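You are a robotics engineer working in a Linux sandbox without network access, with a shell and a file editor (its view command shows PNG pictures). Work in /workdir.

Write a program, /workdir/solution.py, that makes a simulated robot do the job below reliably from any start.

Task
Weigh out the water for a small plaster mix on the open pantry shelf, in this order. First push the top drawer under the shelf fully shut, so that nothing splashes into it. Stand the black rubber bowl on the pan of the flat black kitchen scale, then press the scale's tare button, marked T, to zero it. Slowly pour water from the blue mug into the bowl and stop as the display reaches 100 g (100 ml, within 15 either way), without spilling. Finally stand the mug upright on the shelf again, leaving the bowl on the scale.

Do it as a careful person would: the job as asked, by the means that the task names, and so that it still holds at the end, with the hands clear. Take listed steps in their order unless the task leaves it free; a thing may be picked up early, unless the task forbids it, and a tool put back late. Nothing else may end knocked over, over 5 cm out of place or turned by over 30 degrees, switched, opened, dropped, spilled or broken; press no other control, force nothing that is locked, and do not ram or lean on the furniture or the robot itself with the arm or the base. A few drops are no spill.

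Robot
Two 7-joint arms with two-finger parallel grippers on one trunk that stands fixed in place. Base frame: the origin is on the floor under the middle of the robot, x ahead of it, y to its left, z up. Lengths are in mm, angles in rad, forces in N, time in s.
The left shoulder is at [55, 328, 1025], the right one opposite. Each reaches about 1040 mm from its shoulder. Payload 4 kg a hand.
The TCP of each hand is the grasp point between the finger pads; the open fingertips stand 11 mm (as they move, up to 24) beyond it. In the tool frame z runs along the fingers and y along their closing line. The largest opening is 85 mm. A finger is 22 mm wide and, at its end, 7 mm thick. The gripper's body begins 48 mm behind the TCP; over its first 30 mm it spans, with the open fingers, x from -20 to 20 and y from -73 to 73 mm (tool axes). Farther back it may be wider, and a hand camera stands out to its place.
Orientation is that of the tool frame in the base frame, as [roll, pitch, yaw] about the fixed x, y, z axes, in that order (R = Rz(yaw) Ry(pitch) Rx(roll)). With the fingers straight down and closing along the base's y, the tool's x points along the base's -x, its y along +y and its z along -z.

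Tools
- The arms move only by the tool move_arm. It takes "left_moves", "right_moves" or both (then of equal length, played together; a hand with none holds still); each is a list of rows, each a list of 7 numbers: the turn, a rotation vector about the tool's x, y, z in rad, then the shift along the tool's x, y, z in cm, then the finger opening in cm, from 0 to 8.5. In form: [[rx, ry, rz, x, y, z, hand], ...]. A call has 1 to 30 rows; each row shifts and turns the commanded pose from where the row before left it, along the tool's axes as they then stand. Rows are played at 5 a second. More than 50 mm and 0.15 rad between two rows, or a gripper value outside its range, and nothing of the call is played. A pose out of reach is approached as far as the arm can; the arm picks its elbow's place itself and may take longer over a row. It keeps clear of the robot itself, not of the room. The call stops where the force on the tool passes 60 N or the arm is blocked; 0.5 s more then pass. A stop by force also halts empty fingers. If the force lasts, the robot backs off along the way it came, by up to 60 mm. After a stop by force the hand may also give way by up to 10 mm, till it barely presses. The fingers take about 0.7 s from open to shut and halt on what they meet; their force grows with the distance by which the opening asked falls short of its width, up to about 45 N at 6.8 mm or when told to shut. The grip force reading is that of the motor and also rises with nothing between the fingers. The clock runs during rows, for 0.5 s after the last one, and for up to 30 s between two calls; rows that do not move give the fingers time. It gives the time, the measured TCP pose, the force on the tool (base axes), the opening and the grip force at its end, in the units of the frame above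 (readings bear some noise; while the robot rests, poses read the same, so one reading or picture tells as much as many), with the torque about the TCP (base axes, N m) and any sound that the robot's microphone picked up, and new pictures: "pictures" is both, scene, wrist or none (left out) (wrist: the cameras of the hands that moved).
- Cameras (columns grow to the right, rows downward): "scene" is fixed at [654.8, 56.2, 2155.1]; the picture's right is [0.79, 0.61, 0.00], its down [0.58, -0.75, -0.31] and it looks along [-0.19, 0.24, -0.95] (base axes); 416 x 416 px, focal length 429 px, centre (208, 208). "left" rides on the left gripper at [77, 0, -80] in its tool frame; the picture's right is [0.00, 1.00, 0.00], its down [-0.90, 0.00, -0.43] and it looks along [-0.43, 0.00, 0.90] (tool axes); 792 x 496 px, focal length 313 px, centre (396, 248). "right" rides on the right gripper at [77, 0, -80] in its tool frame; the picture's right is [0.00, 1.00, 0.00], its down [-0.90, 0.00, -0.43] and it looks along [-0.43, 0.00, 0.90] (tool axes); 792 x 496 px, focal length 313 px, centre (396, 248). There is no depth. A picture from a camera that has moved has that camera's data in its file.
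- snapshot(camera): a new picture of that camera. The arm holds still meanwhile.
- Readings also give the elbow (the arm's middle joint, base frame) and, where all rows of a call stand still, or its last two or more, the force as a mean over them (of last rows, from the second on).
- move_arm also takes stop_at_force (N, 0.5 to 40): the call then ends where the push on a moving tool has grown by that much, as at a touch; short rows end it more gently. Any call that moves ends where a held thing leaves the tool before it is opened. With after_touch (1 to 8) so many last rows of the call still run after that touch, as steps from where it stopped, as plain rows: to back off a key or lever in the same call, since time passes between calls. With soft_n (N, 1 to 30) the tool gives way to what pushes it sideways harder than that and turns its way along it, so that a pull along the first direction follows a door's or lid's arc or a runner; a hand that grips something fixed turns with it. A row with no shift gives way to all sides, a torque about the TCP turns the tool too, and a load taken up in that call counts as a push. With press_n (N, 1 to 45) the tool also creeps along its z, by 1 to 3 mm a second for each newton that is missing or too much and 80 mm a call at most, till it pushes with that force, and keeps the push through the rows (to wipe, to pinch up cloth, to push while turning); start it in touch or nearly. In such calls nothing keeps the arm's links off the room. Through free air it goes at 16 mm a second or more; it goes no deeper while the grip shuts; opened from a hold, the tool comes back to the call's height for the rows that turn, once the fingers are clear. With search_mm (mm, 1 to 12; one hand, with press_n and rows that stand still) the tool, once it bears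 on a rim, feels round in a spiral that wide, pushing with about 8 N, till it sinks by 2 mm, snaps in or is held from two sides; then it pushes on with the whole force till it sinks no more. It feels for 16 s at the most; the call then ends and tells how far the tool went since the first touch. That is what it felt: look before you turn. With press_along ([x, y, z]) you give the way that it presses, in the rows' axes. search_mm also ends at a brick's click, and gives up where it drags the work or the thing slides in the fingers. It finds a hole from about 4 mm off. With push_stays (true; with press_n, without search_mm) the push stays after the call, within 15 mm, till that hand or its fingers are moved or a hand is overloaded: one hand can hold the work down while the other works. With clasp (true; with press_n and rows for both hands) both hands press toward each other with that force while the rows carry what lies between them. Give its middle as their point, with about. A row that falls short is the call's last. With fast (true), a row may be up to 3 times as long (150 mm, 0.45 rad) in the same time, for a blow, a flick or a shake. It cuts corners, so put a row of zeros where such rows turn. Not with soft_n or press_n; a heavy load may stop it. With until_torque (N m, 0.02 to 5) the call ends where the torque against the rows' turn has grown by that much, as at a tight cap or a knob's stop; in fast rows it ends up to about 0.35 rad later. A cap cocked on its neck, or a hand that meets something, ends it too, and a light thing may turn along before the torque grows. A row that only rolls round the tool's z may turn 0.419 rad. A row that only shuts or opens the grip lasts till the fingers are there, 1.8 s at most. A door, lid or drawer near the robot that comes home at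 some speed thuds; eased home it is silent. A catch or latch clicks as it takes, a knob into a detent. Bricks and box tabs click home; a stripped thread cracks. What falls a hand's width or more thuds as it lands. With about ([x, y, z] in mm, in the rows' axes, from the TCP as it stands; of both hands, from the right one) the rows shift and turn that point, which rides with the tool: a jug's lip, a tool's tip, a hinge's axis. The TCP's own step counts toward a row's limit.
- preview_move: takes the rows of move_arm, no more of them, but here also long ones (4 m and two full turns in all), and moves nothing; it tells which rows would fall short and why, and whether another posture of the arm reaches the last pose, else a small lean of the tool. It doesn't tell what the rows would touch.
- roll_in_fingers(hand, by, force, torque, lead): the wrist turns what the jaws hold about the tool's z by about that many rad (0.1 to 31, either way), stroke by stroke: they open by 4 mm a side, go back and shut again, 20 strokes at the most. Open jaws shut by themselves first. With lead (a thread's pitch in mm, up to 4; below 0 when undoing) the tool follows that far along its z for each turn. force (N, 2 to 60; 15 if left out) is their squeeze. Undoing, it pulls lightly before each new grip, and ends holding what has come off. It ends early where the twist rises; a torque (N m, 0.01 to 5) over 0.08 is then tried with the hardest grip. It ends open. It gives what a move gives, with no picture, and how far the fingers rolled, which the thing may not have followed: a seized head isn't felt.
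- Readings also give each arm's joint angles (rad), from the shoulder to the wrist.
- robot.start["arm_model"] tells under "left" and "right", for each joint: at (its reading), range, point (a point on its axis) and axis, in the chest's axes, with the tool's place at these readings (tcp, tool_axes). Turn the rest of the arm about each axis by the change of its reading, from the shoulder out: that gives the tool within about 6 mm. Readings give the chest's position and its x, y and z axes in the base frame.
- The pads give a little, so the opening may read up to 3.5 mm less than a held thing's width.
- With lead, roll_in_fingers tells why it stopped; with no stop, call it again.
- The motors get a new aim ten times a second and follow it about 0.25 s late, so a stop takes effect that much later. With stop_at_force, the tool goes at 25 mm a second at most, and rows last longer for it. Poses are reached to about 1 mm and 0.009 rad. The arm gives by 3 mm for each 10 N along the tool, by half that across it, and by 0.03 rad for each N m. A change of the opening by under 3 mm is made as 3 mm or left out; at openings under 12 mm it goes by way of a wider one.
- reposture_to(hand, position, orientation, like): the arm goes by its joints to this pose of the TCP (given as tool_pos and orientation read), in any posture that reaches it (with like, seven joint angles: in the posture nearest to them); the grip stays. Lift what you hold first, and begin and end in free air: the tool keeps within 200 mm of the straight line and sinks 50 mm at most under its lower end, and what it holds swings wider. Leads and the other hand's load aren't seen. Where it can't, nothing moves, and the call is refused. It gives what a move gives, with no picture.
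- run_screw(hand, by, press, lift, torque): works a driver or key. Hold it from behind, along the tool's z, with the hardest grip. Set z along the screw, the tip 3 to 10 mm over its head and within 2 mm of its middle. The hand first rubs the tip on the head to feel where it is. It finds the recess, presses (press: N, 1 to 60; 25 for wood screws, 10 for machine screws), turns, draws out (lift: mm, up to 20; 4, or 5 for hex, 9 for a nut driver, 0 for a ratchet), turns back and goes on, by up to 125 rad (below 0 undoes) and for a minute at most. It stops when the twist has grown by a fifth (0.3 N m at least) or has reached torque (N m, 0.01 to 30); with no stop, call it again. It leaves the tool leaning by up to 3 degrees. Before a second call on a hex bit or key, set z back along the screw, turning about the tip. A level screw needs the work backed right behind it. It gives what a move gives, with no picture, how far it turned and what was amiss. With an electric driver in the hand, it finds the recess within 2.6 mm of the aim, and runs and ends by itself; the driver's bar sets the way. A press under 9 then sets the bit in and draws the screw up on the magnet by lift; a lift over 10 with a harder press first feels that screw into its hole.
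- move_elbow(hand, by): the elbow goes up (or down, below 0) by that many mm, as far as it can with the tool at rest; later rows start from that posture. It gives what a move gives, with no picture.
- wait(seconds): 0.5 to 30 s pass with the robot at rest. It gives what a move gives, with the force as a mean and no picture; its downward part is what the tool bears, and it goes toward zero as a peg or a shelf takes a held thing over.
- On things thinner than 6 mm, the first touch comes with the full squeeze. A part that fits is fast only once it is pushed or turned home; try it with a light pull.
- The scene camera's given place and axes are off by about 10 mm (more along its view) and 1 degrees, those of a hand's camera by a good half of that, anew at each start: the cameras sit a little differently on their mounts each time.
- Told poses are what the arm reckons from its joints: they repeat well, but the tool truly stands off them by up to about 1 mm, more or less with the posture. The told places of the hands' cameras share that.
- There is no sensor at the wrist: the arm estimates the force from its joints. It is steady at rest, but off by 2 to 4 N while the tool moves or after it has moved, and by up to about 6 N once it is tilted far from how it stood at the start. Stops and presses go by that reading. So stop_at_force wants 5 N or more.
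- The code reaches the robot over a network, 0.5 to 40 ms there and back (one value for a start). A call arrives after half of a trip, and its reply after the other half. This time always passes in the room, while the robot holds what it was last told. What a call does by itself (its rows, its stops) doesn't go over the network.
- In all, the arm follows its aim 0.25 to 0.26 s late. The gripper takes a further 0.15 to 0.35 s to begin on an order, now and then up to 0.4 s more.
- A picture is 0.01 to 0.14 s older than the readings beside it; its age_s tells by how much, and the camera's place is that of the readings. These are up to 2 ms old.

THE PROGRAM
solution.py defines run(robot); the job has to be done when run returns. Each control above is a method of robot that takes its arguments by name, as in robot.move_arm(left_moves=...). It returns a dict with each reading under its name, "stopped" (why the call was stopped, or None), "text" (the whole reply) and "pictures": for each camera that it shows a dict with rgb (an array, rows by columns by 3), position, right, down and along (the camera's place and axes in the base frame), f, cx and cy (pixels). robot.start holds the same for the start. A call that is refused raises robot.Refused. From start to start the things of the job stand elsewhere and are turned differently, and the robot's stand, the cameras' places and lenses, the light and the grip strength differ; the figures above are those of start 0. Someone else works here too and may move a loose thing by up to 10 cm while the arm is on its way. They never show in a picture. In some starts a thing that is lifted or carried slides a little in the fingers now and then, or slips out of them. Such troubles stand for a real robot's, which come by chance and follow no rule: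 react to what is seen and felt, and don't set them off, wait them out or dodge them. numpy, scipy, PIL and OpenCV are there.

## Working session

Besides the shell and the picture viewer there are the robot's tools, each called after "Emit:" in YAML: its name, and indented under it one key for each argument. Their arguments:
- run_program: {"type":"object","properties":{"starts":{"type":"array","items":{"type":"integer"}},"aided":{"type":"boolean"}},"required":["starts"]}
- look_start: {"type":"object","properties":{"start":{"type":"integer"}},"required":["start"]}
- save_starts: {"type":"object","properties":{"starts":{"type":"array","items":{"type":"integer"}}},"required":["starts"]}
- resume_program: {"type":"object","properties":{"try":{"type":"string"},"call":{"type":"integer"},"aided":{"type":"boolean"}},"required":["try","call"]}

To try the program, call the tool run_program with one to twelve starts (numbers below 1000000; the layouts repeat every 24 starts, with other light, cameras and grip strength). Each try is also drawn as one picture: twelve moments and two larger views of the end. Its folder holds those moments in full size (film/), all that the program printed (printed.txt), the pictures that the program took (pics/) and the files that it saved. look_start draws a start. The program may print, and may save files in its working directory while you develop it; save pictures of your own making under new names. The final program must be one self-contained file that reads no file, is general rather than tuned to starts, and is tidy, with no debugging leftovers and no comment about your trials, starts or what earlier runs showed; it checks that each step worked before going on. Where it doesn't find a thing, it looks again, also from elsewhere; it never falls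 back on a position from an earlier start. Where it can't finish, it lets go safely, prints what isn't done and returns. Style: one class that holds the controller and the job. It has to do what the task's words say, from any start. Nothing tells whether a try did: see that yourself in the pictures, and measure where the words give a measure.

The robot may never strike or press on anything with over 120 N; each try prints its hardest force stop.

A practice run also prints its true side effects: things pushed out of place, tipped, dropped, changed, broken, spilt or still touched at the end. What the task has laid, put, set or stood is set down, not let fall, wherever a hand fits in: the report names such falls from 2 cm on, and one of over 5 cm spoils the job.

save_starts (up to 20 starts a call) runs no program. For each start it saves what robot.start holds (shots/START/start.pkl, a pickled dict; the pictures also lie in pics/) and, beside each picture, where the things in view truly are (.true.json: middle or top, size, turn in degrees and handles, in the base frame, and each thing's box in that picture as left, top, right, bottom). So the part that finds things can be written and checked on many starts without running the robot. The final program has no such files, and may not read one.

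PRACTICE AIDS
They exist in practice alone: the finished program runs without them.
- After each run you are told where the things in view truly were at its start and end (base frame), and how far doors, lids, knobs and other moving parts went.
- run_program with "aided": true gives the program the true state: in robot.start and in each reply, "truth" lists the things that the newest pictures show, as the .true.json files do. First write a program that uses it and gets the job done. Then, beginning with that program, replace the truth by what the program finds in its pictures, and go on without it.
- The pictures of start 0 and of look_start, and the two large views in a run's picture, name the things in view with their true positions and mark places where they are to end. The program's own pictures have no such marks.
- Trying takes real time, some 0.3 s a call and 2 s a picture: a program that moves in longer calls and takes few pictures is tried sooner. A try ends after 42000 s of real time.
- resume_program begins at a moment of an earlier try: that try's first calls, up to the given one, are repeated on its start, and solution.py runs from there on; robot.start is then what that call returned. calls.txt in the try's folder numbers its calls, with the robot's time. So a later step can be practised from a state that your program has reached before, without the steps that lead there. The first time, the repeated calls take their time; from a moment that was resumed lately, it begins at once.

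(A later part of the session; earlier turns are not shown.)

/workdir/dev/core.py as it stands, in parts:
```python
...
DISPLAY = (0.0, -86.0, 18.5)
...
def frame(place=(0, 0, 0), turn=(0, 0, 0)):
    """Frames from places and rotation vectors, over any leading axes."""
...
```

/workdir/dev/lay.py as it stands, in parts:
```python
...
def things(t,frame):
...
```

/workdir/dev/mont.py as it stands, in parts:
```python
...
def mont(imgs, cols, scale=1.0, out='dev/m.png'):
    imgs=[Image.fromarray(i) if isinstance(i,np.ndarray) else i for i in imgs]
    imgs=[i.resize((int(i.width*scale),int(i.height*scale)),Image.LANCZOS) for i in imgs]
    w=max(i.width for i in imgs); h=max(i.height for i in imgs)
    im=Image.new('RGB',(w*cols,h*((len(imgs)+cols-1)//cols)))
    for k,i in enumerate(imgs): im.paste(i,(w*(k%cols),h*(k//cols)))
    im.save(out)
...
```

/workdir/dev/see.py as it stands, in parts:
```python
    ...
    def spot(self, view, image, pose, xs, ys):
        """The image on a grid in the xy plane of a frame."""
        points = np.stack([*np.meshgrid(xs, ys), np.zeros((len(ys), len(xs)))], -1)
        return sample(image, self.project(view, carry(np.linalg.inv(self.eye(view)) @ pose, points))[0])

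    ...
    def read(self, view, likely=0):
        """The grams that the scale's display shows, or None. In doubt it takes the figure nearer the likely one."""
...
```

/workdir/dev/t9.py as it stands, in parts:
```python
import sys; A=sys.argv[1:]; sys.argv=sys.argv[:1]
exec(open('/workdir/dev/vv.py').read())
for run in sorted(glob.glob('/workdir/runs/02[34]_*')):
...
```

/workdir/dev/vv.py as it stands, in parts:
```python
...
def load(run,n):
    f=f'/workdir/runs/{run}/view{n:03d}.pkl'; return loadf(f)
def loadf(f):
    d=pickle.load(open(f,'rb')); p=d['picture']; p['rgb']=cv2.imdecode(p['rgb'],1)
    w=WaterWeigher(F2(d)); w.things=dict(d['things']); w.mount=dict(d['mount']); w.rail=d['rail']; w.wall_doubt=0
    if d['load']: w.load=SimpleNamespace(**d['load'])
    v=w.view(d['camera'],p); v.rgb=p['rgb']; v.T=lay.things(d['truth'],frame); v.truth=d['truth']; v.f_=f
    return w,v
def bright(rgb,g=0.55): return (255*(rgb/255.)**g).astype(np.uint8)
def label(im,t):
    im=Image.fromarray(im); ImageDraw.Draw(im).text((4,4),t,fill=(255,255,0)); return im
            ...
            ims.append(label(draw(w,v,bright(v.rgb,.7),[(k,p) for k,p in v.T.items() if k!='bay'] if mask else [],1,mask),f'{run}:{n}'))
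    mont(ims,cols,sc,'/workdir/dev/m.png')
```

```bash
cd /workdir; grep -v -E "gauge|scene bay|watch_ways" runs/025_start77/log.txt | sed -n '/== place_bowl/,$p' | cut -c1-165 | head -150
```

```text
[  181|104.8] == place_bowl
[  181|104.8] PLAN bowl_ways right 2.8 [133.5  -3.6  56.2] veer -1 dip 49 []
[  202|118.4]   v9 right bowl True (0.85, 0.85, 'E', 0.85) q0.82 [73.6 -8.8  0. ] 
[  202|118.4] PLAN bowl_ways right 2.4 [132.7  -7.6  56.2] veer -1 dip 49 []
[  208|122.7]   feel right 12 False [136.6 -21.6  95.9] to go 1.0 F [-0.7, 1.0, -0.7] []
[  211|123.7]   v10 right bowl True (0.77, 0.77, 'E', 0.77) q0.72 [73.6 -8.3  0. ] 
[  216|127.2]   feel right 10 False [132.3  -7.6  55.5] to go 0.9 F [-3.4, -0.2, -0.7] []
[  218|128.5]   grip right 6.8 40.3
[  237|135.7]   v11 right scale True (0.17, 0.15) q0.11 [-124.1  -82.7    0. ] 
[  244|138.7]   feel right 6 True [-64.6 -65.6  75.2] to go 31.1 F [0.3, 0.6, 0.8] []
[  254|144.7]   v12 right scale True (0.68, 0.7) q0.47 [-124.7  -82.     0. ] 
[  254|144.7]   v12 right bowl True (0.74, 0.75, 'E', 0.73) q0.74 [-120.1  -67.    18. ] 
[  266|152.8] == survey
[  268|152.8]   v13 scene mug True (0.61, 0.59) q0.55 [-431.1   -6.3    0. ] 
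[  268|152.8]   v13 scene scale True (0.97, 0.96) q0.74 [-124.7  -82.     0. ] 
[  268|152.8]   v13 scene bowl True (0.8, 0.77, 'E', 0.85) q0.39 [-120.1  -67.    18. ] 
[  268|152.8] == tare
[  268|152.8] PLAN tare_ways left 1.2 [ -71.6 -173.1   40.7] veer 0 dip 55 []
[  285|163.3]   grip left 0.0 29.6
[  288|164.3]   v14 left scale True (0.44, 0.44) q0.39 [-124.4  -81.9    0. ] 
[  288|164.3]   v14 left bowl True (0.91, 0.91, 'E', 0.94) q0.8 [-120.6  -68.9   18. ] 
[  288|164.3] PLAN tare_ways left 0.9 [ -71.7 -173.2   40.7] veer 0 dip 55 []
[  298|169.6]   feel left 12 False [ -71.9 -173.1   59.5] to go 0.3 F [-0.8, -1.0, 1.2] []
[  301|170.6]   v15 left scale True (0.24, 0.2) q0.18 [-124.7  -83.1    0. ] 
[  311|174.8]   feel left 8 True [ -72.6 -174.4   44.4] to go 6.1 F [0.9, -1.8, 3.0] ['heard: click']
[  322|180.6]   v16 left scale True (0.61, 0.61) q0.47 [-124.7  -83.1    0. ] 
[  323|180.6]   v16 left bowl True (0.73, 0.41, 'E', 0.72) q0.31 [-118.8 -104.1   18. ] 
[  323|180.6]   v16 READ None (0.87,) 
[  332|187.5] == survey
[  333|187.5]   v17 scene mug True (0.58, 0.58) q0.6 [-431.4   -6.3    0. ] 
[  333|187.5]   v17 scene scale True (0.85, 0.85) q0.61 [-124.7  -83.1    0. ] 
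[  334|187.5]   v17 scene bowl True (0.87, 0.68, 'E', 0.77) q0.36 [-118.8 -104.1   18. ] 
[  334|187.5] == place_bowl
[  334|187.5] PLAN bowl_ways left 1.4 [-178.  -106.4   75. ] veer -4 dip 59 []
[  352|198.4]   v18 left bowl True (0.75, 0.73, 'E', 0.79) q0.69 [-118.8 -107.1   18. ] 
[  352|198.4] PLAN bowl_ways left 1.2 [ -70.7 -141.6   75. ] veer 4 dip 59 []
[  360|203.5]   feel left 12 False [ -75.  -152.2  117.8] to go 0.9 F [-1.5, 0.2, 0.5] []
[  363|204.5]   v19 left bowl True (0.62, 0.64, 'E', 0.66) q0.47 [-118.8 -107.1   18. ] 
[  368|208.2]   feel left 10 False [ -71.3 -141.9   74.9] to go 0.7 F [-1.4, -1.3, 2.8] []
[  371|209.5]   grip left 6.5 39.5
[  382|213.5]   v20 left scale True (0.24, 0.24) q0.15 [-125.3  -84.2    0. ] 
[  389|216.7]   feel left 6 True [ -87.2 -111.    74.9] to go 29.9 F [-1.2, -2.8, 2.1] []
[  399|222.4]   v21 left scale True (0.74, 0.74) q0.62 [-125.3  -84.2    0. ] 
[  399|222.4]   v21 left bowl True (0.86, 0.86, 'E', 0.86) q0.42 [-128.8  -63.7   18. ] 
[  408|229.1] == survey
[  409|229.1]   v22 scene mug True (0.59, 0.58) q0.57 [-430.8   -6.9    0. ] 
[  409|229.1]   v22 scene scale True (0.98, 0.98) q0.72 [-125.3  -84.2    0. ] 
[  410|229.1]   v22 scene bowl True (0.81, 0.69, 'E', 0.91) q0.36 [-128.8  -63.7   18. ] 
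[  410|229.1] == tare
[  410|229.1] PLAN tare_ways left 1.0 [ -72.9 -175.6   40.7] veer 0 dip 55 []
[  422|237.8]   grip left 0.0 32.8
[  425|238.8]   v23 left scale True (0.5, 0.5) q0.43 [-125.3  -84.2    0. ] 
[  425|238.8]   v23 left bowl True (0.9, 0.9, 'E', 0.96) q0.78 [-123.9  -67.9   18. ] 
[  425|238.8] PLAN tare_ways left 0.9 [ -72.9 -175.6   40.7] veer 0 dip 55 []
[  434|244.1]   feel left 12 False [ -73.2 -175.9   60.3] to go 0.7 F [-1.9, -1.5, 3.3] []
[  437|245.1]   v24 left scale True (0.31, 0.31) q0.29 [-125.   -82.3    0. ] 
[  437|245.1]   v24 left bowl True (0.45, 0.45, 'E', 0.59) q0.26 [-125.   -67.3   18. ] 
[  445|249.2]   feel left 8 False [ -73.2 -173.5   43.8] to go 5.6 F [-2.9, -2.2, 7.5] ['heard: click']
[  456|254.7]   v25 left scale True (0.67, 0.67) q0.58 [-125.   -82.3    0. ] 
[  456|254.7]   v25 left bowl True (0.87, 0.89, 'E', 0.97) q0.78 [-125.   -67.3   18. ] 
[  457|254.7]   v25 READ 0 (0.97,) 
[  465|260.7] == survey
[  466|260.7]   v26 scene mug True (0.6, 0.58) q0.59 [-431.1   -6.8    0. ] 
[  467|260.7]   v26 scene scale True (1.0, 1.0) q0.79 [-125.   -82.3    0. ] 
[  467|260.7]   v26 scene bowl True (0.79, 0.74, 'E', 0.84) q0.39 [-125.   -67.3   18. ] 
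[  467|260.7] == pour
[  468|260.7] PLAN pour_ways left 9.1 [-431.1   -6.8   50. ] veer 6 dip 20 [30, -30]
[  487|273.6]   v27 left mug True (0.69, 0.71) q0.61 [-430.9   -9.6    0. ] 
[  488|273.6] PLAN pour_ways left 8.7 [-430.9   -9.6   50. ] veer 6 dip 20 [30, -30]
[  498|280.0]   feel left 12 False [-414.3  -69.3   72.1] to go 0.9 F [-2.3, -2.6, 2.6] []
[  501|281.0]   v28 left mug True (0.67, 0.66) q0.58 [-430.6  -10.2    0. ] 
[  507|285.4]   feel left 10 False [-430.5  -11.    49.5] to go 0.9 F [-1.3, -2.0, 3.8] []
[  510|287.1]   grip left 77.9 41.0
[  535|297.0]   v29 right scale True (0.76, 0.76) q0.4 [-125.   -82.3    0. ] 
[  535|297.0]   v29 right bowl True (0.71, 0.72, 'E', 0.92) q0.65 [-125.   -67.3   18. ] 
[  535|297.0]   v29 READ 0 (0.98,) tilt 0.0
[  539|298.8] PLAN carry_ways left 6.7 [-278.1  -56.8  149.6] veer -5 dip 20 []
[  609|309.7]   v34 right scale True (0.76, 0.76) q0.44 [-125.   -82.3    0. ] 
[  609|309.7]   v34 right bowl True (0.58, 0.33, 'E', 0.56) q0.18 [ -92.1 -169.4   18. ] 
[  609|309.7]   v34 READ 0 (0.99,) tilt 0.0
[  609|309.7] SETBACK in ['g']
[  609|309.7] == put_back
[  711|324.5]   feel left 6 True [-431.4   -9.8   49.7] to go 32.0 F [-2.0, -3.5, -1.1] []
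[  720|329.5]   v39 left mug True (0.7, 0.7) q0.65 [-431.2   -7.8    0. ] 
[  744|345.9] == survey
[  745|345.9]   v40 scene mug True (0.61, 0.6) q0.55 [-431.2   -7.8    0. ] 
[  746|345.9]   v40 scene scale True (0.53, 0.53) q0.4 [-125.   -82.3    0. ] 
[  746|345.9]   v40 scene bowl True (0.78, 0.15, 'E', 0.93) q0.39 [-121.9  -58.3   18. ] 
[  746|345.9] == pour
[  747|345.9] PLAN pour_ways left 9.8 [-431.2   -7.8   50. ] veer 0 dip 20 [30, -15]
[  767|359.8]   v41 left mug True (0.68, 0.68) q0.62 [-431.    -7.8    0. ] 
[  769|359.8] PLAN pour_ways left 9.6 [-431.    -7.8   50. ] veer 6 dip 20 [40, -15]
[  779|367.0]   feel left 12 False [-414.7  -66.8   73.2] to go 1.0 F [-1.3, -2.6, 1.0] []
[  782|368.0]   v42 left mug True (0.67, 0.66) q0.62 [-431.2   -8.9    0. ] 
[  789|372.5]   feel left 10 False [-431.    -9.    51.2] to go 1.2 F [-1.5, -2.3, 1.2] []
[  792|374.3]   grip left 77.9 40.4
[  820|385.7]   v43 right scale True (0.79, 0.79) q0.43 [-125.   -82.3    0. ] 
[  820|385.7]   v43 right bowl True (0.73, 0.7, 'E', 0.91) q0.6 [-125.   -64.3   18. ] 
[  820|385.7]   v43 READ 0 (0.95,) tilt 0.0
[  826|387.5] PLAN carry_ways left 7.5 [-278.5  -47.3  151.2] veer 3 dip 20 []
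[ 1024|398.6]   v48 right scale True (0.79, 0.79) q0.4 [-125.   -82.3    0. ] 
[ 1024|398.6]   v48 right bowl True (0.75, 0.4, 'E', 0.56) q0.28 [ -71.1 -142.4   18. ] 
[ 1024|398.6]   v48 READ 0 (0.95,) tilt 0.0
[ 1024|398.6] SETBACK in ['g']
[ 1024|398.6] == put_back
[ 1259|415.2]   feel left 6 True [-432.1   -9.4   50.9] to go 31.4 F [-0.2, -0.9, 0.7] []
[ 1270|421.0]   v53 left mug True (0.69, 0.7) q0.62 [-431.6   -7.9    0. ] 
[ 1306|443.4] SETBACK in ['withdraw', 'g']
[ 1320|453.4] == survey
[ 1322|453.4]   v54 scene mug True (0.62, 0.61) q0.54 [-431.6   -7.9    0. ] 
[ 1323|453.4]   v54 scene scale True (0.66, 0.66) q0.54 [-125.   -82.3    0. ] 
[ 1323|453.4]   v54 scene bowl True (0.81, 0.18, 'E', 0.91) q0.36 [-121.9  -58.3   18. ] 
[ 1323|453.4] == pour
[ 1324|453.4] PLAN pour_ways left 10.1 [-431.6   -7.9   60. ] veer 6 dip 10 [30, -15]
[ 1348|468.1]   v55 left mug True (0.71, 0.71) q0.63 [-432.    -7.4    0. ] 
[ 1349|468.1] PLAN pour_ways left 10.6 [-432.    -7.4   60. ] veer 6 dip 20 [40, -30]
[ 1359|474.6]   feel left 12 False [-415.7  -65.9   81.9] to go 0.5 F [-1.0, -2.6, 2.6] []
[ 1362|475.6]   v56 left mug True (0.66, 0.67) q0.61 [-431.6   -9.     0. ] 
[ 1369|480.0]   feel left 10 False [-432.1   -9.    59.7] to go 0.5 F [-1.9, -3.6, 1.6] []
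[ 1373|481.6]   grip left 78.5 40.3
[ 1407|492.6]   v57 right scale True (0.81, 0.8) q0.46 [-125.   -82.3    0. ] 
[ 1407|492.6]   v57 right bowl True (0.73, 0.73, 'E', 0.89) q0.65 [-123.8  -64.6   18. ] 
[ 1407|492.6]   v57 READ 0 (0.96,) tilt 0.0
[ 1413|494.4] PLAN carry_ways left 8.9 [-282.8  -48.4  160. ] veer -4 dip 20 []
[ 1528|507.3]   v62 right scale True (0.79, 0.79) q0.46 [-125.   -82.3    0. ] 
[ 1528|507.3]   v62 right bowl True (0.73, 0.41, 'E', 0.59) q0.35 [ -77.1 -142.4   18. ] 
[ 1528|507.3]   v62 READ 0 (0.96,) tilt 0.0
[ 1528|507.3] SETBACK in ['g']
[ 1528|507.3] == put_back
[ 1706|523.7]   feel left 6 True [-432.9   -7.3   59.9] to go 31.6 F [-0.6, -2.2, 0.5] []
[ 1716|529.5]   v67 left mug True (0.69, 0.7) q0.61 [-432.4   -6.4    0. ] 
[ 1742|546.7] == survey
[ 1743|546.7]   v68 scene mug True (0.56, 0.55) q0.56 [-432.4   -6.4    0. ] 
[ 1744|546.7]   v68 scene scale True (0.63, 0.63) q0.49 [-125.   -82.3    0. ] 
[ 1744|546.7]   v68 scene bowl True (0.77, 0.25, 'E', 0.9) q0.36 [-121.9  -58.3   18. ] 
[ 1744|546.7] == pour
[ 1745|546.7] PLAN pour_ways left 10.7 [-432.4   -6.4   60. ] veer 12 dip 20 [40, -45]
[ 1766|562.0]   v69 left mug True (0.7, 0.73) q0.58 [-432.7   -6.2    0. ] 
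[ 1767|562.0] PLAN pour_ways left 10.5 [-432.7   -6.2   60. ] veer 18 dip 20 [40, -45]
[ 1779|568.3]   feel left 12 False [-404.8  -60.1   82.3] to go 0.5 F [0.0, -1.0, 1.0] []
[ 1783|569.3]   v70 left mug True (0.64, 0.65) q0.69 [-432.3   -7.6    0. ] 
[ 1790|573.7]   feel left 10 False [-433.    -8.2   59.4] to go 1.0 F [-0.2, -1.9, 0.6] []
[ 1795|575.5]   grip left 76.9 40.8
[ 1823|585.2]   v71 right scale True (0.75, 0.75) q0.44 [-125.   -82.3    0. ] 
[ 1823|585.2]   v71 right bowl True (0.71, 0.7, 'E', 0.88) q0.63 [-123.1  -65.9   18. ] 
[ 1823|585.2]   v71 READ 0 (0.96,) tilt 0.0
[ 1829|587.0] PLAN carry_ways left 7.4 [-298.3  -45.8  159.3] veer -3 dip 20 []
[ 1858|597.6]   v76 right scale True (0.75, 0.75) q0.43 [-125.   -82.3    0. ] 
[ 1858|597.6]   v76 right bowl True (0.57, 0.46, 'E', 0.69) q0.35 [-123.3  -65.4   18. ] 
[ 1858|597.6]   v76 READ 0 (0.97,) tilt 0.0
```

```bash
cd /workdir; awk '$2>395 && $2<456' runs/025_start77/calls.txt | tr '\n' ';'; echo; grep -E "watch_ways" runs/025_start77/log.txt | cut -c1-140; ls runs/025_start77/film runs/025_start77/pics | head -30 | tr '\n' ' '; echo; grep -v -E "gauge|scene |bay" runs/025_start76/log.txt | sed -n '/== pour/,$p' | cut -c1-150 | head -70
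```

```text
236 397.5 s move_arm;237 397.5 s snapshot;238 398.6 s wait;239 398.6 s snapshot;240 400.2 s move_arm;241 400.9 s move_arm;242 400.9 s snapshot;243 405.5 s move_arm;244 405.5 s snapshot;245 407.9 s move_arm;246 407.9 s snapshot;247 412.2 s move_arm;248 412.2 s snapshot;249 413.1 s move_arm;250 415.2 s move_arm;251 416.9 s move_arm;252 420.0 s move_arm;253 421.0 s wait;254 421.0 s snapshot;255 422.3 s move_arm;256 423.0 s move_arm;257 425.6 s reposture_to;258 428.1 s reposture_to;259 431.2 s reposture_to;260 434.0 s reposture_to;261 439.3 s reposture_to;262 443.4 s reposture_to;263 444.2 s move_arm;264 446.6 s reposture_to;265 448.8 s reposture_to;266 451.1 s reposture_to;267 453.4 s reposture_to;268 453.4 s snapshot;
[  468|260.7] PLAN watch_ways right 4.1 [ -39.4 -268.7  132.9] veer 0 dip 20 [16043]
[  488|273.6] PLAN watch_ways right 4.1 [ -39.4 -268.7  132.9] veer 0 dip 20 [16043]
[  511|287.1] PLAN watch_ways right 4.1 [ -39.4 -268.7  132.9] veer 0 dip 20 [16043]
[  747|345.9] PLAN watch_ways right 4.5 [  31.8 -224.    98.3] veer 38 dip 20 [16043]
[  769|359.8] PLAN watch_ways right 4.5 [  31.8 -224.    98.3] veer 38 dip 20 [16043]
[  792|374.3] PLAN watch_ways right 4.7 [  16.4 -218.5  126. ] veer 37 dip 30 [16043]
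[ 1324|453.4] PLAN watch_ways right 5.2 [  56.2 -293.1  143.3] veer 21 dip 20 [20054]
[ 1349|468.1] PLAN watch_ways right 4.7 [  -1.7 -253.3  108.2] veer 19 dip 10 [16043]
[ 1373|481.6] PLAN watch_ways right 5.0 [  82.4 -241.9  143.3] veer 41 dip 20 [20054]
[ 1517|504.2] PLAN watch_ways right 4.1 [  16.4 -218.5  126. ] veer 37 dip 30 [16043]
[ 1745|546.7] PLAN watch_ways right 3.8 [ -77.7 -267.8  154. ] veer -18 dip 30 [16043]
[ 1767|562.0] PLAN watch_ways right 4.2 [ -50.2 -256.1  142.7] veer 0 dip 10 [16043]
[ 1795|575.5] PLAN watch_ways right 4.2 [ -16.4 -243.1  132.9] veer 18 dip 20 [16043]
runs/025_start77/film: 00_0s.png 01_37s.png 02_72s.png 03_105s.png 04_146s.png 05_197s.png 06_261s.png 07_346s.png 08_480s.png 09_547s.png 10_643s.png 11_680s.png  runs/025_start77/pics: 000_left.json 000_left.png 000_right.json 000_right.png 000_scene.json 000_scene.png 026_left.json 026_left.png 037_right.json 037_right.png 043_scene.json 043_scene.png 044_scene.json 044_scene.png 063_scene.json 
[  391|213.6] == pour
[  393|213.6] PLAN watch_ways left 9.9 [ -75.3 -363.4  133.4] veer -27 dip 20 [24637]
[  393|213.6] PLAN pour_ways right 12.9 [-74.1 -94.6  70. ] veer -12 dip 40 [-40, 17]
[  408|224.5]   v23 right mug True (0.73, 0.72) q0.81 [-84.3 -91.5   0. ] 
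[  409|224.5] PLAN watch_ways left 9.9 [  55.7 -468.5  133.4] veer 27 dip 20 [24637]
[  409|224.5] PLAN pour_ways right 13.1 [-84.3 -91.5  70. ] veer -6 dip 40 [-40, 17]
[  416|229.2]   feel right 12 False [ -59.2 -134.6  111.7] to go 0.2 F [-0.8, 1.9, -1.4] []
[  419|230.2]   v24 right mug True (0.77, 0.77) q0.78 [-84.5 -91.6   0. ] 
[  425|234.6]   feel right 10 False [-84.  -90.9  70.3] to go 0.9 F [-1.2, 2.2, -1.0] []
[  429|236.4]   grip right 78.4 35.7
[  429|236.4] PLAN watch_ways left 9.7 [  62.4 -453.3  143.2] veer 26 dip 10 [24637]
[  460|247.7]   v25 left scale True (0.71, 0.73) q0.47 [186.9 -85.6   0. ] 
[  460|247.7]   v25 left bowl True (0.76, 0.76, 'E', 0.82) q0.67 [190.1 -73.   18. ] 
[  460|247.7]   v25 READ 0 (0.98,) tilt 0.0
[  465|249.6] PLAN carry_ways right 5.7 [ 34.7 -99.  170.8] veer -5 dip 40 []
[  490|257.9] PLAN watch_ways left 5.5 [ 141.4 -273.7   76.1] veer 18 dip 10 [13178]
[  501|262.5]   v30 left scale True (0.76, 0.76) q0.5 [186.9 -85.6   0. ] 
[  501|262.5]   v30 left bowl True (0.59, 0.59, 'E', 0.65) q0.4 [187.  -70.6  18. ] 
[  501|262.5]   v30 READ 0 (0.98,) tilt 0.0
[  571|266.5]   v31 READ 0 (1.0,) tilt 18.4
[  655|268.2]   v33 READ 0 (0.99,) tilt 24.3
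[  798|270.0]   v35 READ 0 (0.99,) tilt 29.9
[  949|271.7]   v37 READ 0 (1.0,) tilt 34.9
[ 1116|273.4]   v39 READ 0 (1.0,) tilt 39.3
[ 1309|275.1]   v41 READ 0 (1.0,) tilt 43.3
[ 1531|277.0]   v43 READ 2 (0.98,) tilt 46.8
[ 1770|278.7]   v45 READ 15 (0.99,) tilt 49.9
[ 2002|280.2]   v47 READ 31 (0.99,) tilt 52.7
[ 2241|281.8]   v49 READ 47 (0.99,) tilt 55.3
[ 2511|283.6]   v51 READ 64 (0.96,) tilt 58.0
[ 2772|285.3]   v53 READ 80 (1.0,) tilt 60.6
[ 2983|286.9]   v55 READ 89 (0.99,) tilt 62.8
[ 3224|288.6]   v57 READ None (0.7,) tilt 64.1
[ 3413|289.9]   v59 left bowl True (0.76, 0.75, 'E', 0.67) q0.48 [190.  -70.6  18. ] 
[ 3466|289.9]   v60 READ None (0.65,) tilt 64.1
[ 3527|289.9]   v62 READ None (0.8,) tilt 64.1
[ 3560|289.9] SETBACK in ['g']
[ 3560|289.9] == put_back
[ 4047|319.4]   feel right 6 True [-85.9 -92.8  71.1] to go 32.3 F [0.1, 1.5, -2.4] []
[ 4063|324.2]   v68 right mug True (0.76, 0.76) q0.81 [-84.5 -91.1   0. ] 
[ 4105|339.9] == survey
[ 4108|339.9] == pour
[ 4110|339.9] PLAN watch_ways left 10.0 [ -75.3 -363.4  133.4] veer -27 dip 20 [24637]
[ 4110|339.9] PLAN pour_ways right 13.4 [-84.5 -91.1  70. ] veer -12 dip 40 [40, 17]
[ 4142|353.3]   v70 right mug True (0.78, 0.77) q0.81 [-84.5 -91.4   0. ] 
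[ 4144|353.3] PLAN watch_ways left 9.3 [  55.7 -468.5  133.4] veer 27 dip 20 [24637]
[ 4144|353.3] PLAN pour_ways right 13.1 [-84.5 -91.4  70. ] veer -12 dip 40 [40, 17]
[ 4157|358.6]   feel right 12 False [ -63.4 -137.3  112.7] to go 1.2 F [-1.1, 2.6, -1.1] []
[ 4162|359.6]   v71 right mug True (0.81, 0.8) q0.75 [-84.9 -91.6   0. ] 
[ 4173|364.2]   feel right 10 False [-84.  -92.5  70.7] to go 1.5 F [-1.7, 2.0, 0.0] []
[ 4178|366.0]   grip right 78.7 36.0
[ 4178|366.0] PLAN watch_ways left 10.7 [  55.7 -468.5  133.4] veer 27 dip 20 [24637]
[ 4209|373.7]   v72 left scale True (0.68, 0.69) q0.47 [186.9 -85.6   0. ] 
[ 4210|373.7]   v72 left bowl True (0.69, 0.69, 'E', 0.72) q0.58 [190.  -70.6  18. ] 
[ 4210|373.7]   v72 READ None (0.75,) tilt 0.0
[ 4210|373.7] SETBACK in ['g']
[ 4210|373.7] == put_back
[ 4230|379.6]   feel right 6 True [-84.6 -92.3  71.4] to go 31.4 F [0.7, 3.3, -3.7] []
[ 4246|384.7]   v73 right mug True (0.76, 0.77) q0.78 [-83.4 -89.7   0. ] 
[ 4277|399.1] == survey
[ 4280|399.1] PLAN lookout_ways left 1.2 [ -75.  -323.9  292.1] veer 25 dip 33 []
[ 4316|414.7] PLAN lookout_ways right 0.9 [  62.  -377.4  292.1] veer -12 dip 33 []
[ 4340|424.5]   v75 left mug True (0.58, 0.58) q0.5 [-83.4 -89.7   0. ] 
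[ 4340|424.5] == pour
[ 4341|424.5] PLAN watch_ways left 11.0 [  62.4 -453.3  143.2] veer 26 dip 10 [24637]
[ 4341|424.5] PLAN pour_ways right 13.7 [-83.4 -89.7  70. ] veer -12 dip 40 [40, 2]
[ 4363|435.5]   v77 right mug True (0.77, 0.75) q0.79 [-83.2 -89.8   0. ] 
[ 4364|435.5] PLAN watch_ways left 12.1 [ -75.3 -363.4  133.4] veer -27 dip 20 [24637]
[ 4364|435.5] PLAN pour_ways right 13.5 [-83.2 -89.8  70. ] veer -18 dip 40 [-40, 32]
[ 4376|442.2]   feel right 12 False [ -67.7 -136.4  112. ] to go 0.7 F [-0.9, 1.8, -1.1] []
```

View /workdir/runs/025_start77/film.png

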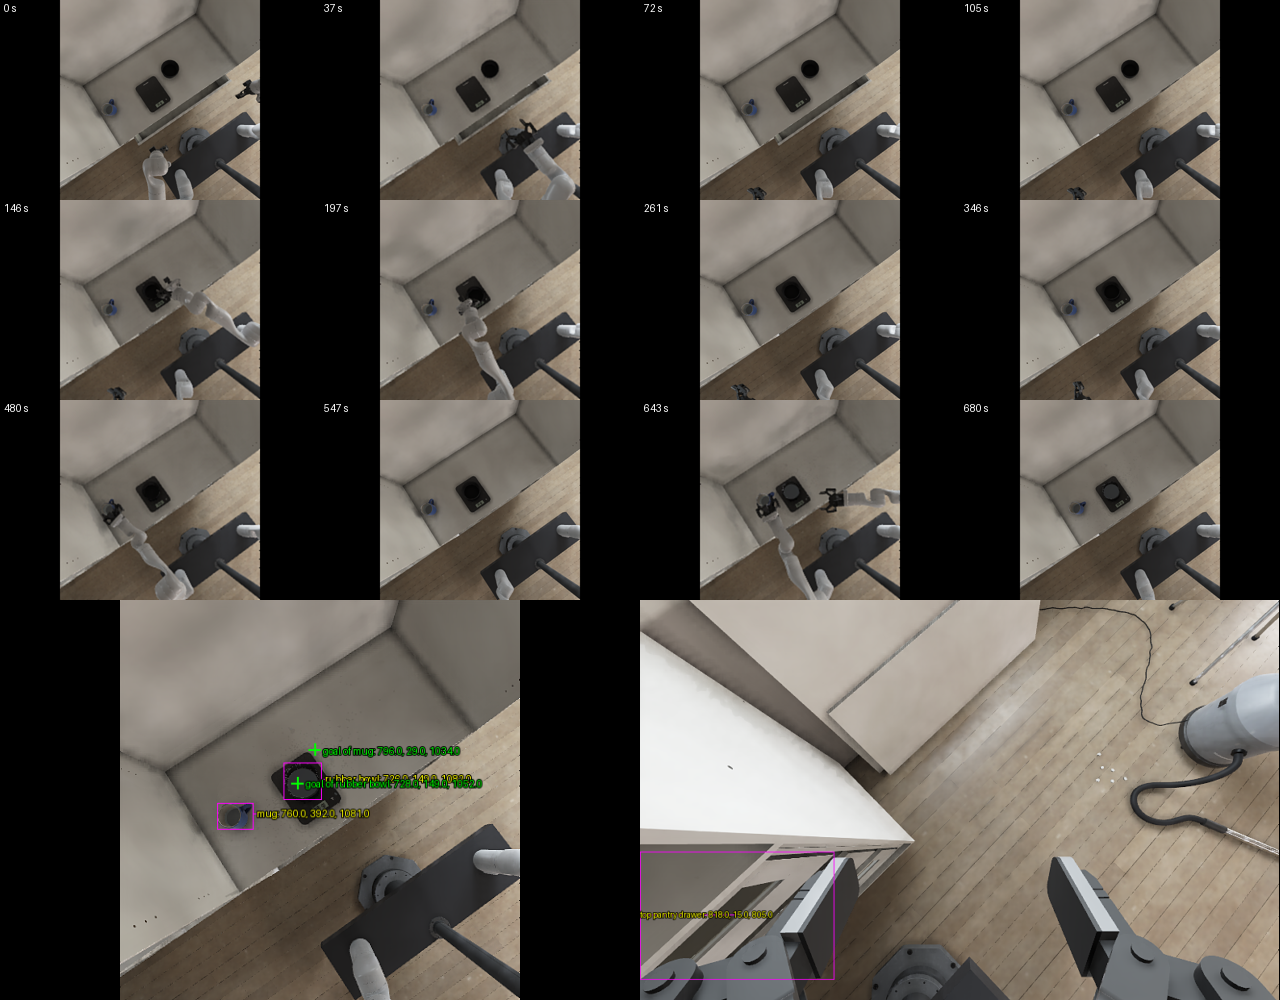

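```bash
cd /workdir; grep -v -E "scene |bay" runs/025_start77/log.txt | sed -n '/v76 READ/,$p' | cut -c1-120 | awk '!/gauge/ || NR>22'; grep -v -E "gauge|scene |bay" runs/025_start76/log.txt | tail -8 | cut -c1-150; cat > dev/cd.py <<'EOF'
import sys; A=sys.argv[1:]; sys.argv=sys.argv[:1]
exec(open('/workdir/dev/vv.py').read().replace("v.T=lay.things(d['truth'],frame)","v.T={}"))
ims=[]
for a in A:
    run,ns=a.split(':')
    for n in ns.split(','):
        w,v=load(run,int(n)); D=w.things['scale']@frame(DISPLAY)
        xs,ys=np.linspace(-50,50,300),np.linspace(27,-27,162)
        im=np.stack([np.nan_to_num(w.spot(v,np.float32(v.rgb[...,c]),D,xs,ys)) for c in range(3)],-1)
        ims.append(label(bright(im.clip(0,255),.7),f'{run}:{n} {w.read(v)}'))
mont(ims,4,1,'/workdir/dev/m.png')
EOF
python3 dev/cd.py 025_start76:53,55,57,60,62,72,79 025_start77:16
```

```text
[ 1858|597.6]   v76 READ 0 (0.97,) tilt 0.0
[ 1900|602.0]   v77 READ 0 (0.96,) tilt 18.4
[ 1982|603.8]   v79 READ 0 (0.96,) tilt 24.3
[ 2140|605.6]   v81 READ 0 (0.96,) tilt 29.9
[ 2304|607.4]   v83 READ 0 (0.96,) tilt 34.9
[ 2469|609.1]   v85 READ 0 (0.96,) tilt 39.3
[ 2624|610.7]   v87 READ 0 (0.96,) tilt 43.3
[ 2791|612.3]   v89 READ 0 (0.95,) tilt 46.8
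[ 3020|614.1]   v91 READ 18 (0.93,) tilt 49.9
[ 3259|615.6]   v93 READ 32 (0.93,) tilt 52.7
[ 3541|617.2]   v95 READ 46 (0.97,) tilt 55.3
[ 3840|618.9]   v97 READ 63 (0.94,) tilt 58.0
[ 3862|618.9]   v98 gauge 0.48 [-0.   0.2 -0. ] [-0.  0. -0.] w 76.9 
[ 3986|620.5]   v99 READ 79 (0.94,) tilt 60.6
[ 3997|620.5]   v100 gauge 0.44 [-0.1 -0.1 -0.3] [-0.  0. -0.] w 76.9 
[ 4077|622.1]   v101 READ 93 (0.93,) tilt 62.8
[ 4089|622.1]   v102 gauge 0.44 [ 0.1  0.2 -0.1] [ 0. -0.  0.] w 76.9 
[ 4158|623.9]   v103 READ 103 (0.97,) tilt 63.8
[ 4167|623.9]   v104 gauge 0.5 [-0.3  0.2  0.3] [ 0. -0. -0.] w 76.9 
[ 4296|630.1]   v105 READ 98 (0.93,) tilt 49.8
[ 4299|630.1]   v106 gauge 0.46 [ 0.1 -0.4  0.1] [0. 0. 0.] w 76.9 
[ 4299|630.1] == put_back
[ 4375|639.1]   v107 gauge 0.54 [ 0.2  0.1 -0.1] [ 0.  0. -0.] w 76.9 
[ 4389|643.0]   v108 gauge 0.52 [-0.3  0.3 -0.5] [-0. -0. -0.] w 76.9 
[ 4400|645.4]   v109 gauge 0.54 [ 0.1 -0.2  0.1] [-0. -0. -0.] w 76.9 
[ 4419|649.4]   v110 gauge 0.56 [-0. -0.  0.] [ 0. -0.  0.] w 76.9 
[ 4428|652.1]   feel left 6 True [-433.6   -7.5   59.6] to go 32.1 F [-0.7, -1.0, 0.3] []
[ 4470|657.9]   v111 left mug True (0.62, -0.3) q0.58 [-385.3  -30.5    0. ] 
[ 4513|680.3] == survey
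[ 4516|680.3] END setbacks 4
[ 4445|464.4]   v79 left scale True (0.7, 0.71) q0.47 [186.9 -85.6   0. ] 
[ 4445|464.4]   v79 left bowl True (0.51, 0.52, 'E', 0.58) q0.48 [190.  -70.6  18. ] 
[ 4445|464.4]   v79 READ 100 (0.77,) tilt 0.0
[ 4445|464.4] == put_back
[ 4462|469.2]   feel right 6 True [-83.4 -89.1  70.9] to go 30.9 F [0.4, 2.5, -3.6] []
[ 4473|473.6]   v80 right mug True (0.78, 0.78) q0.85 [-81.7 -88.2   0. ] 
[ 4514|496.6] == survey
[ 4517|496.6] END setbacks 3
```

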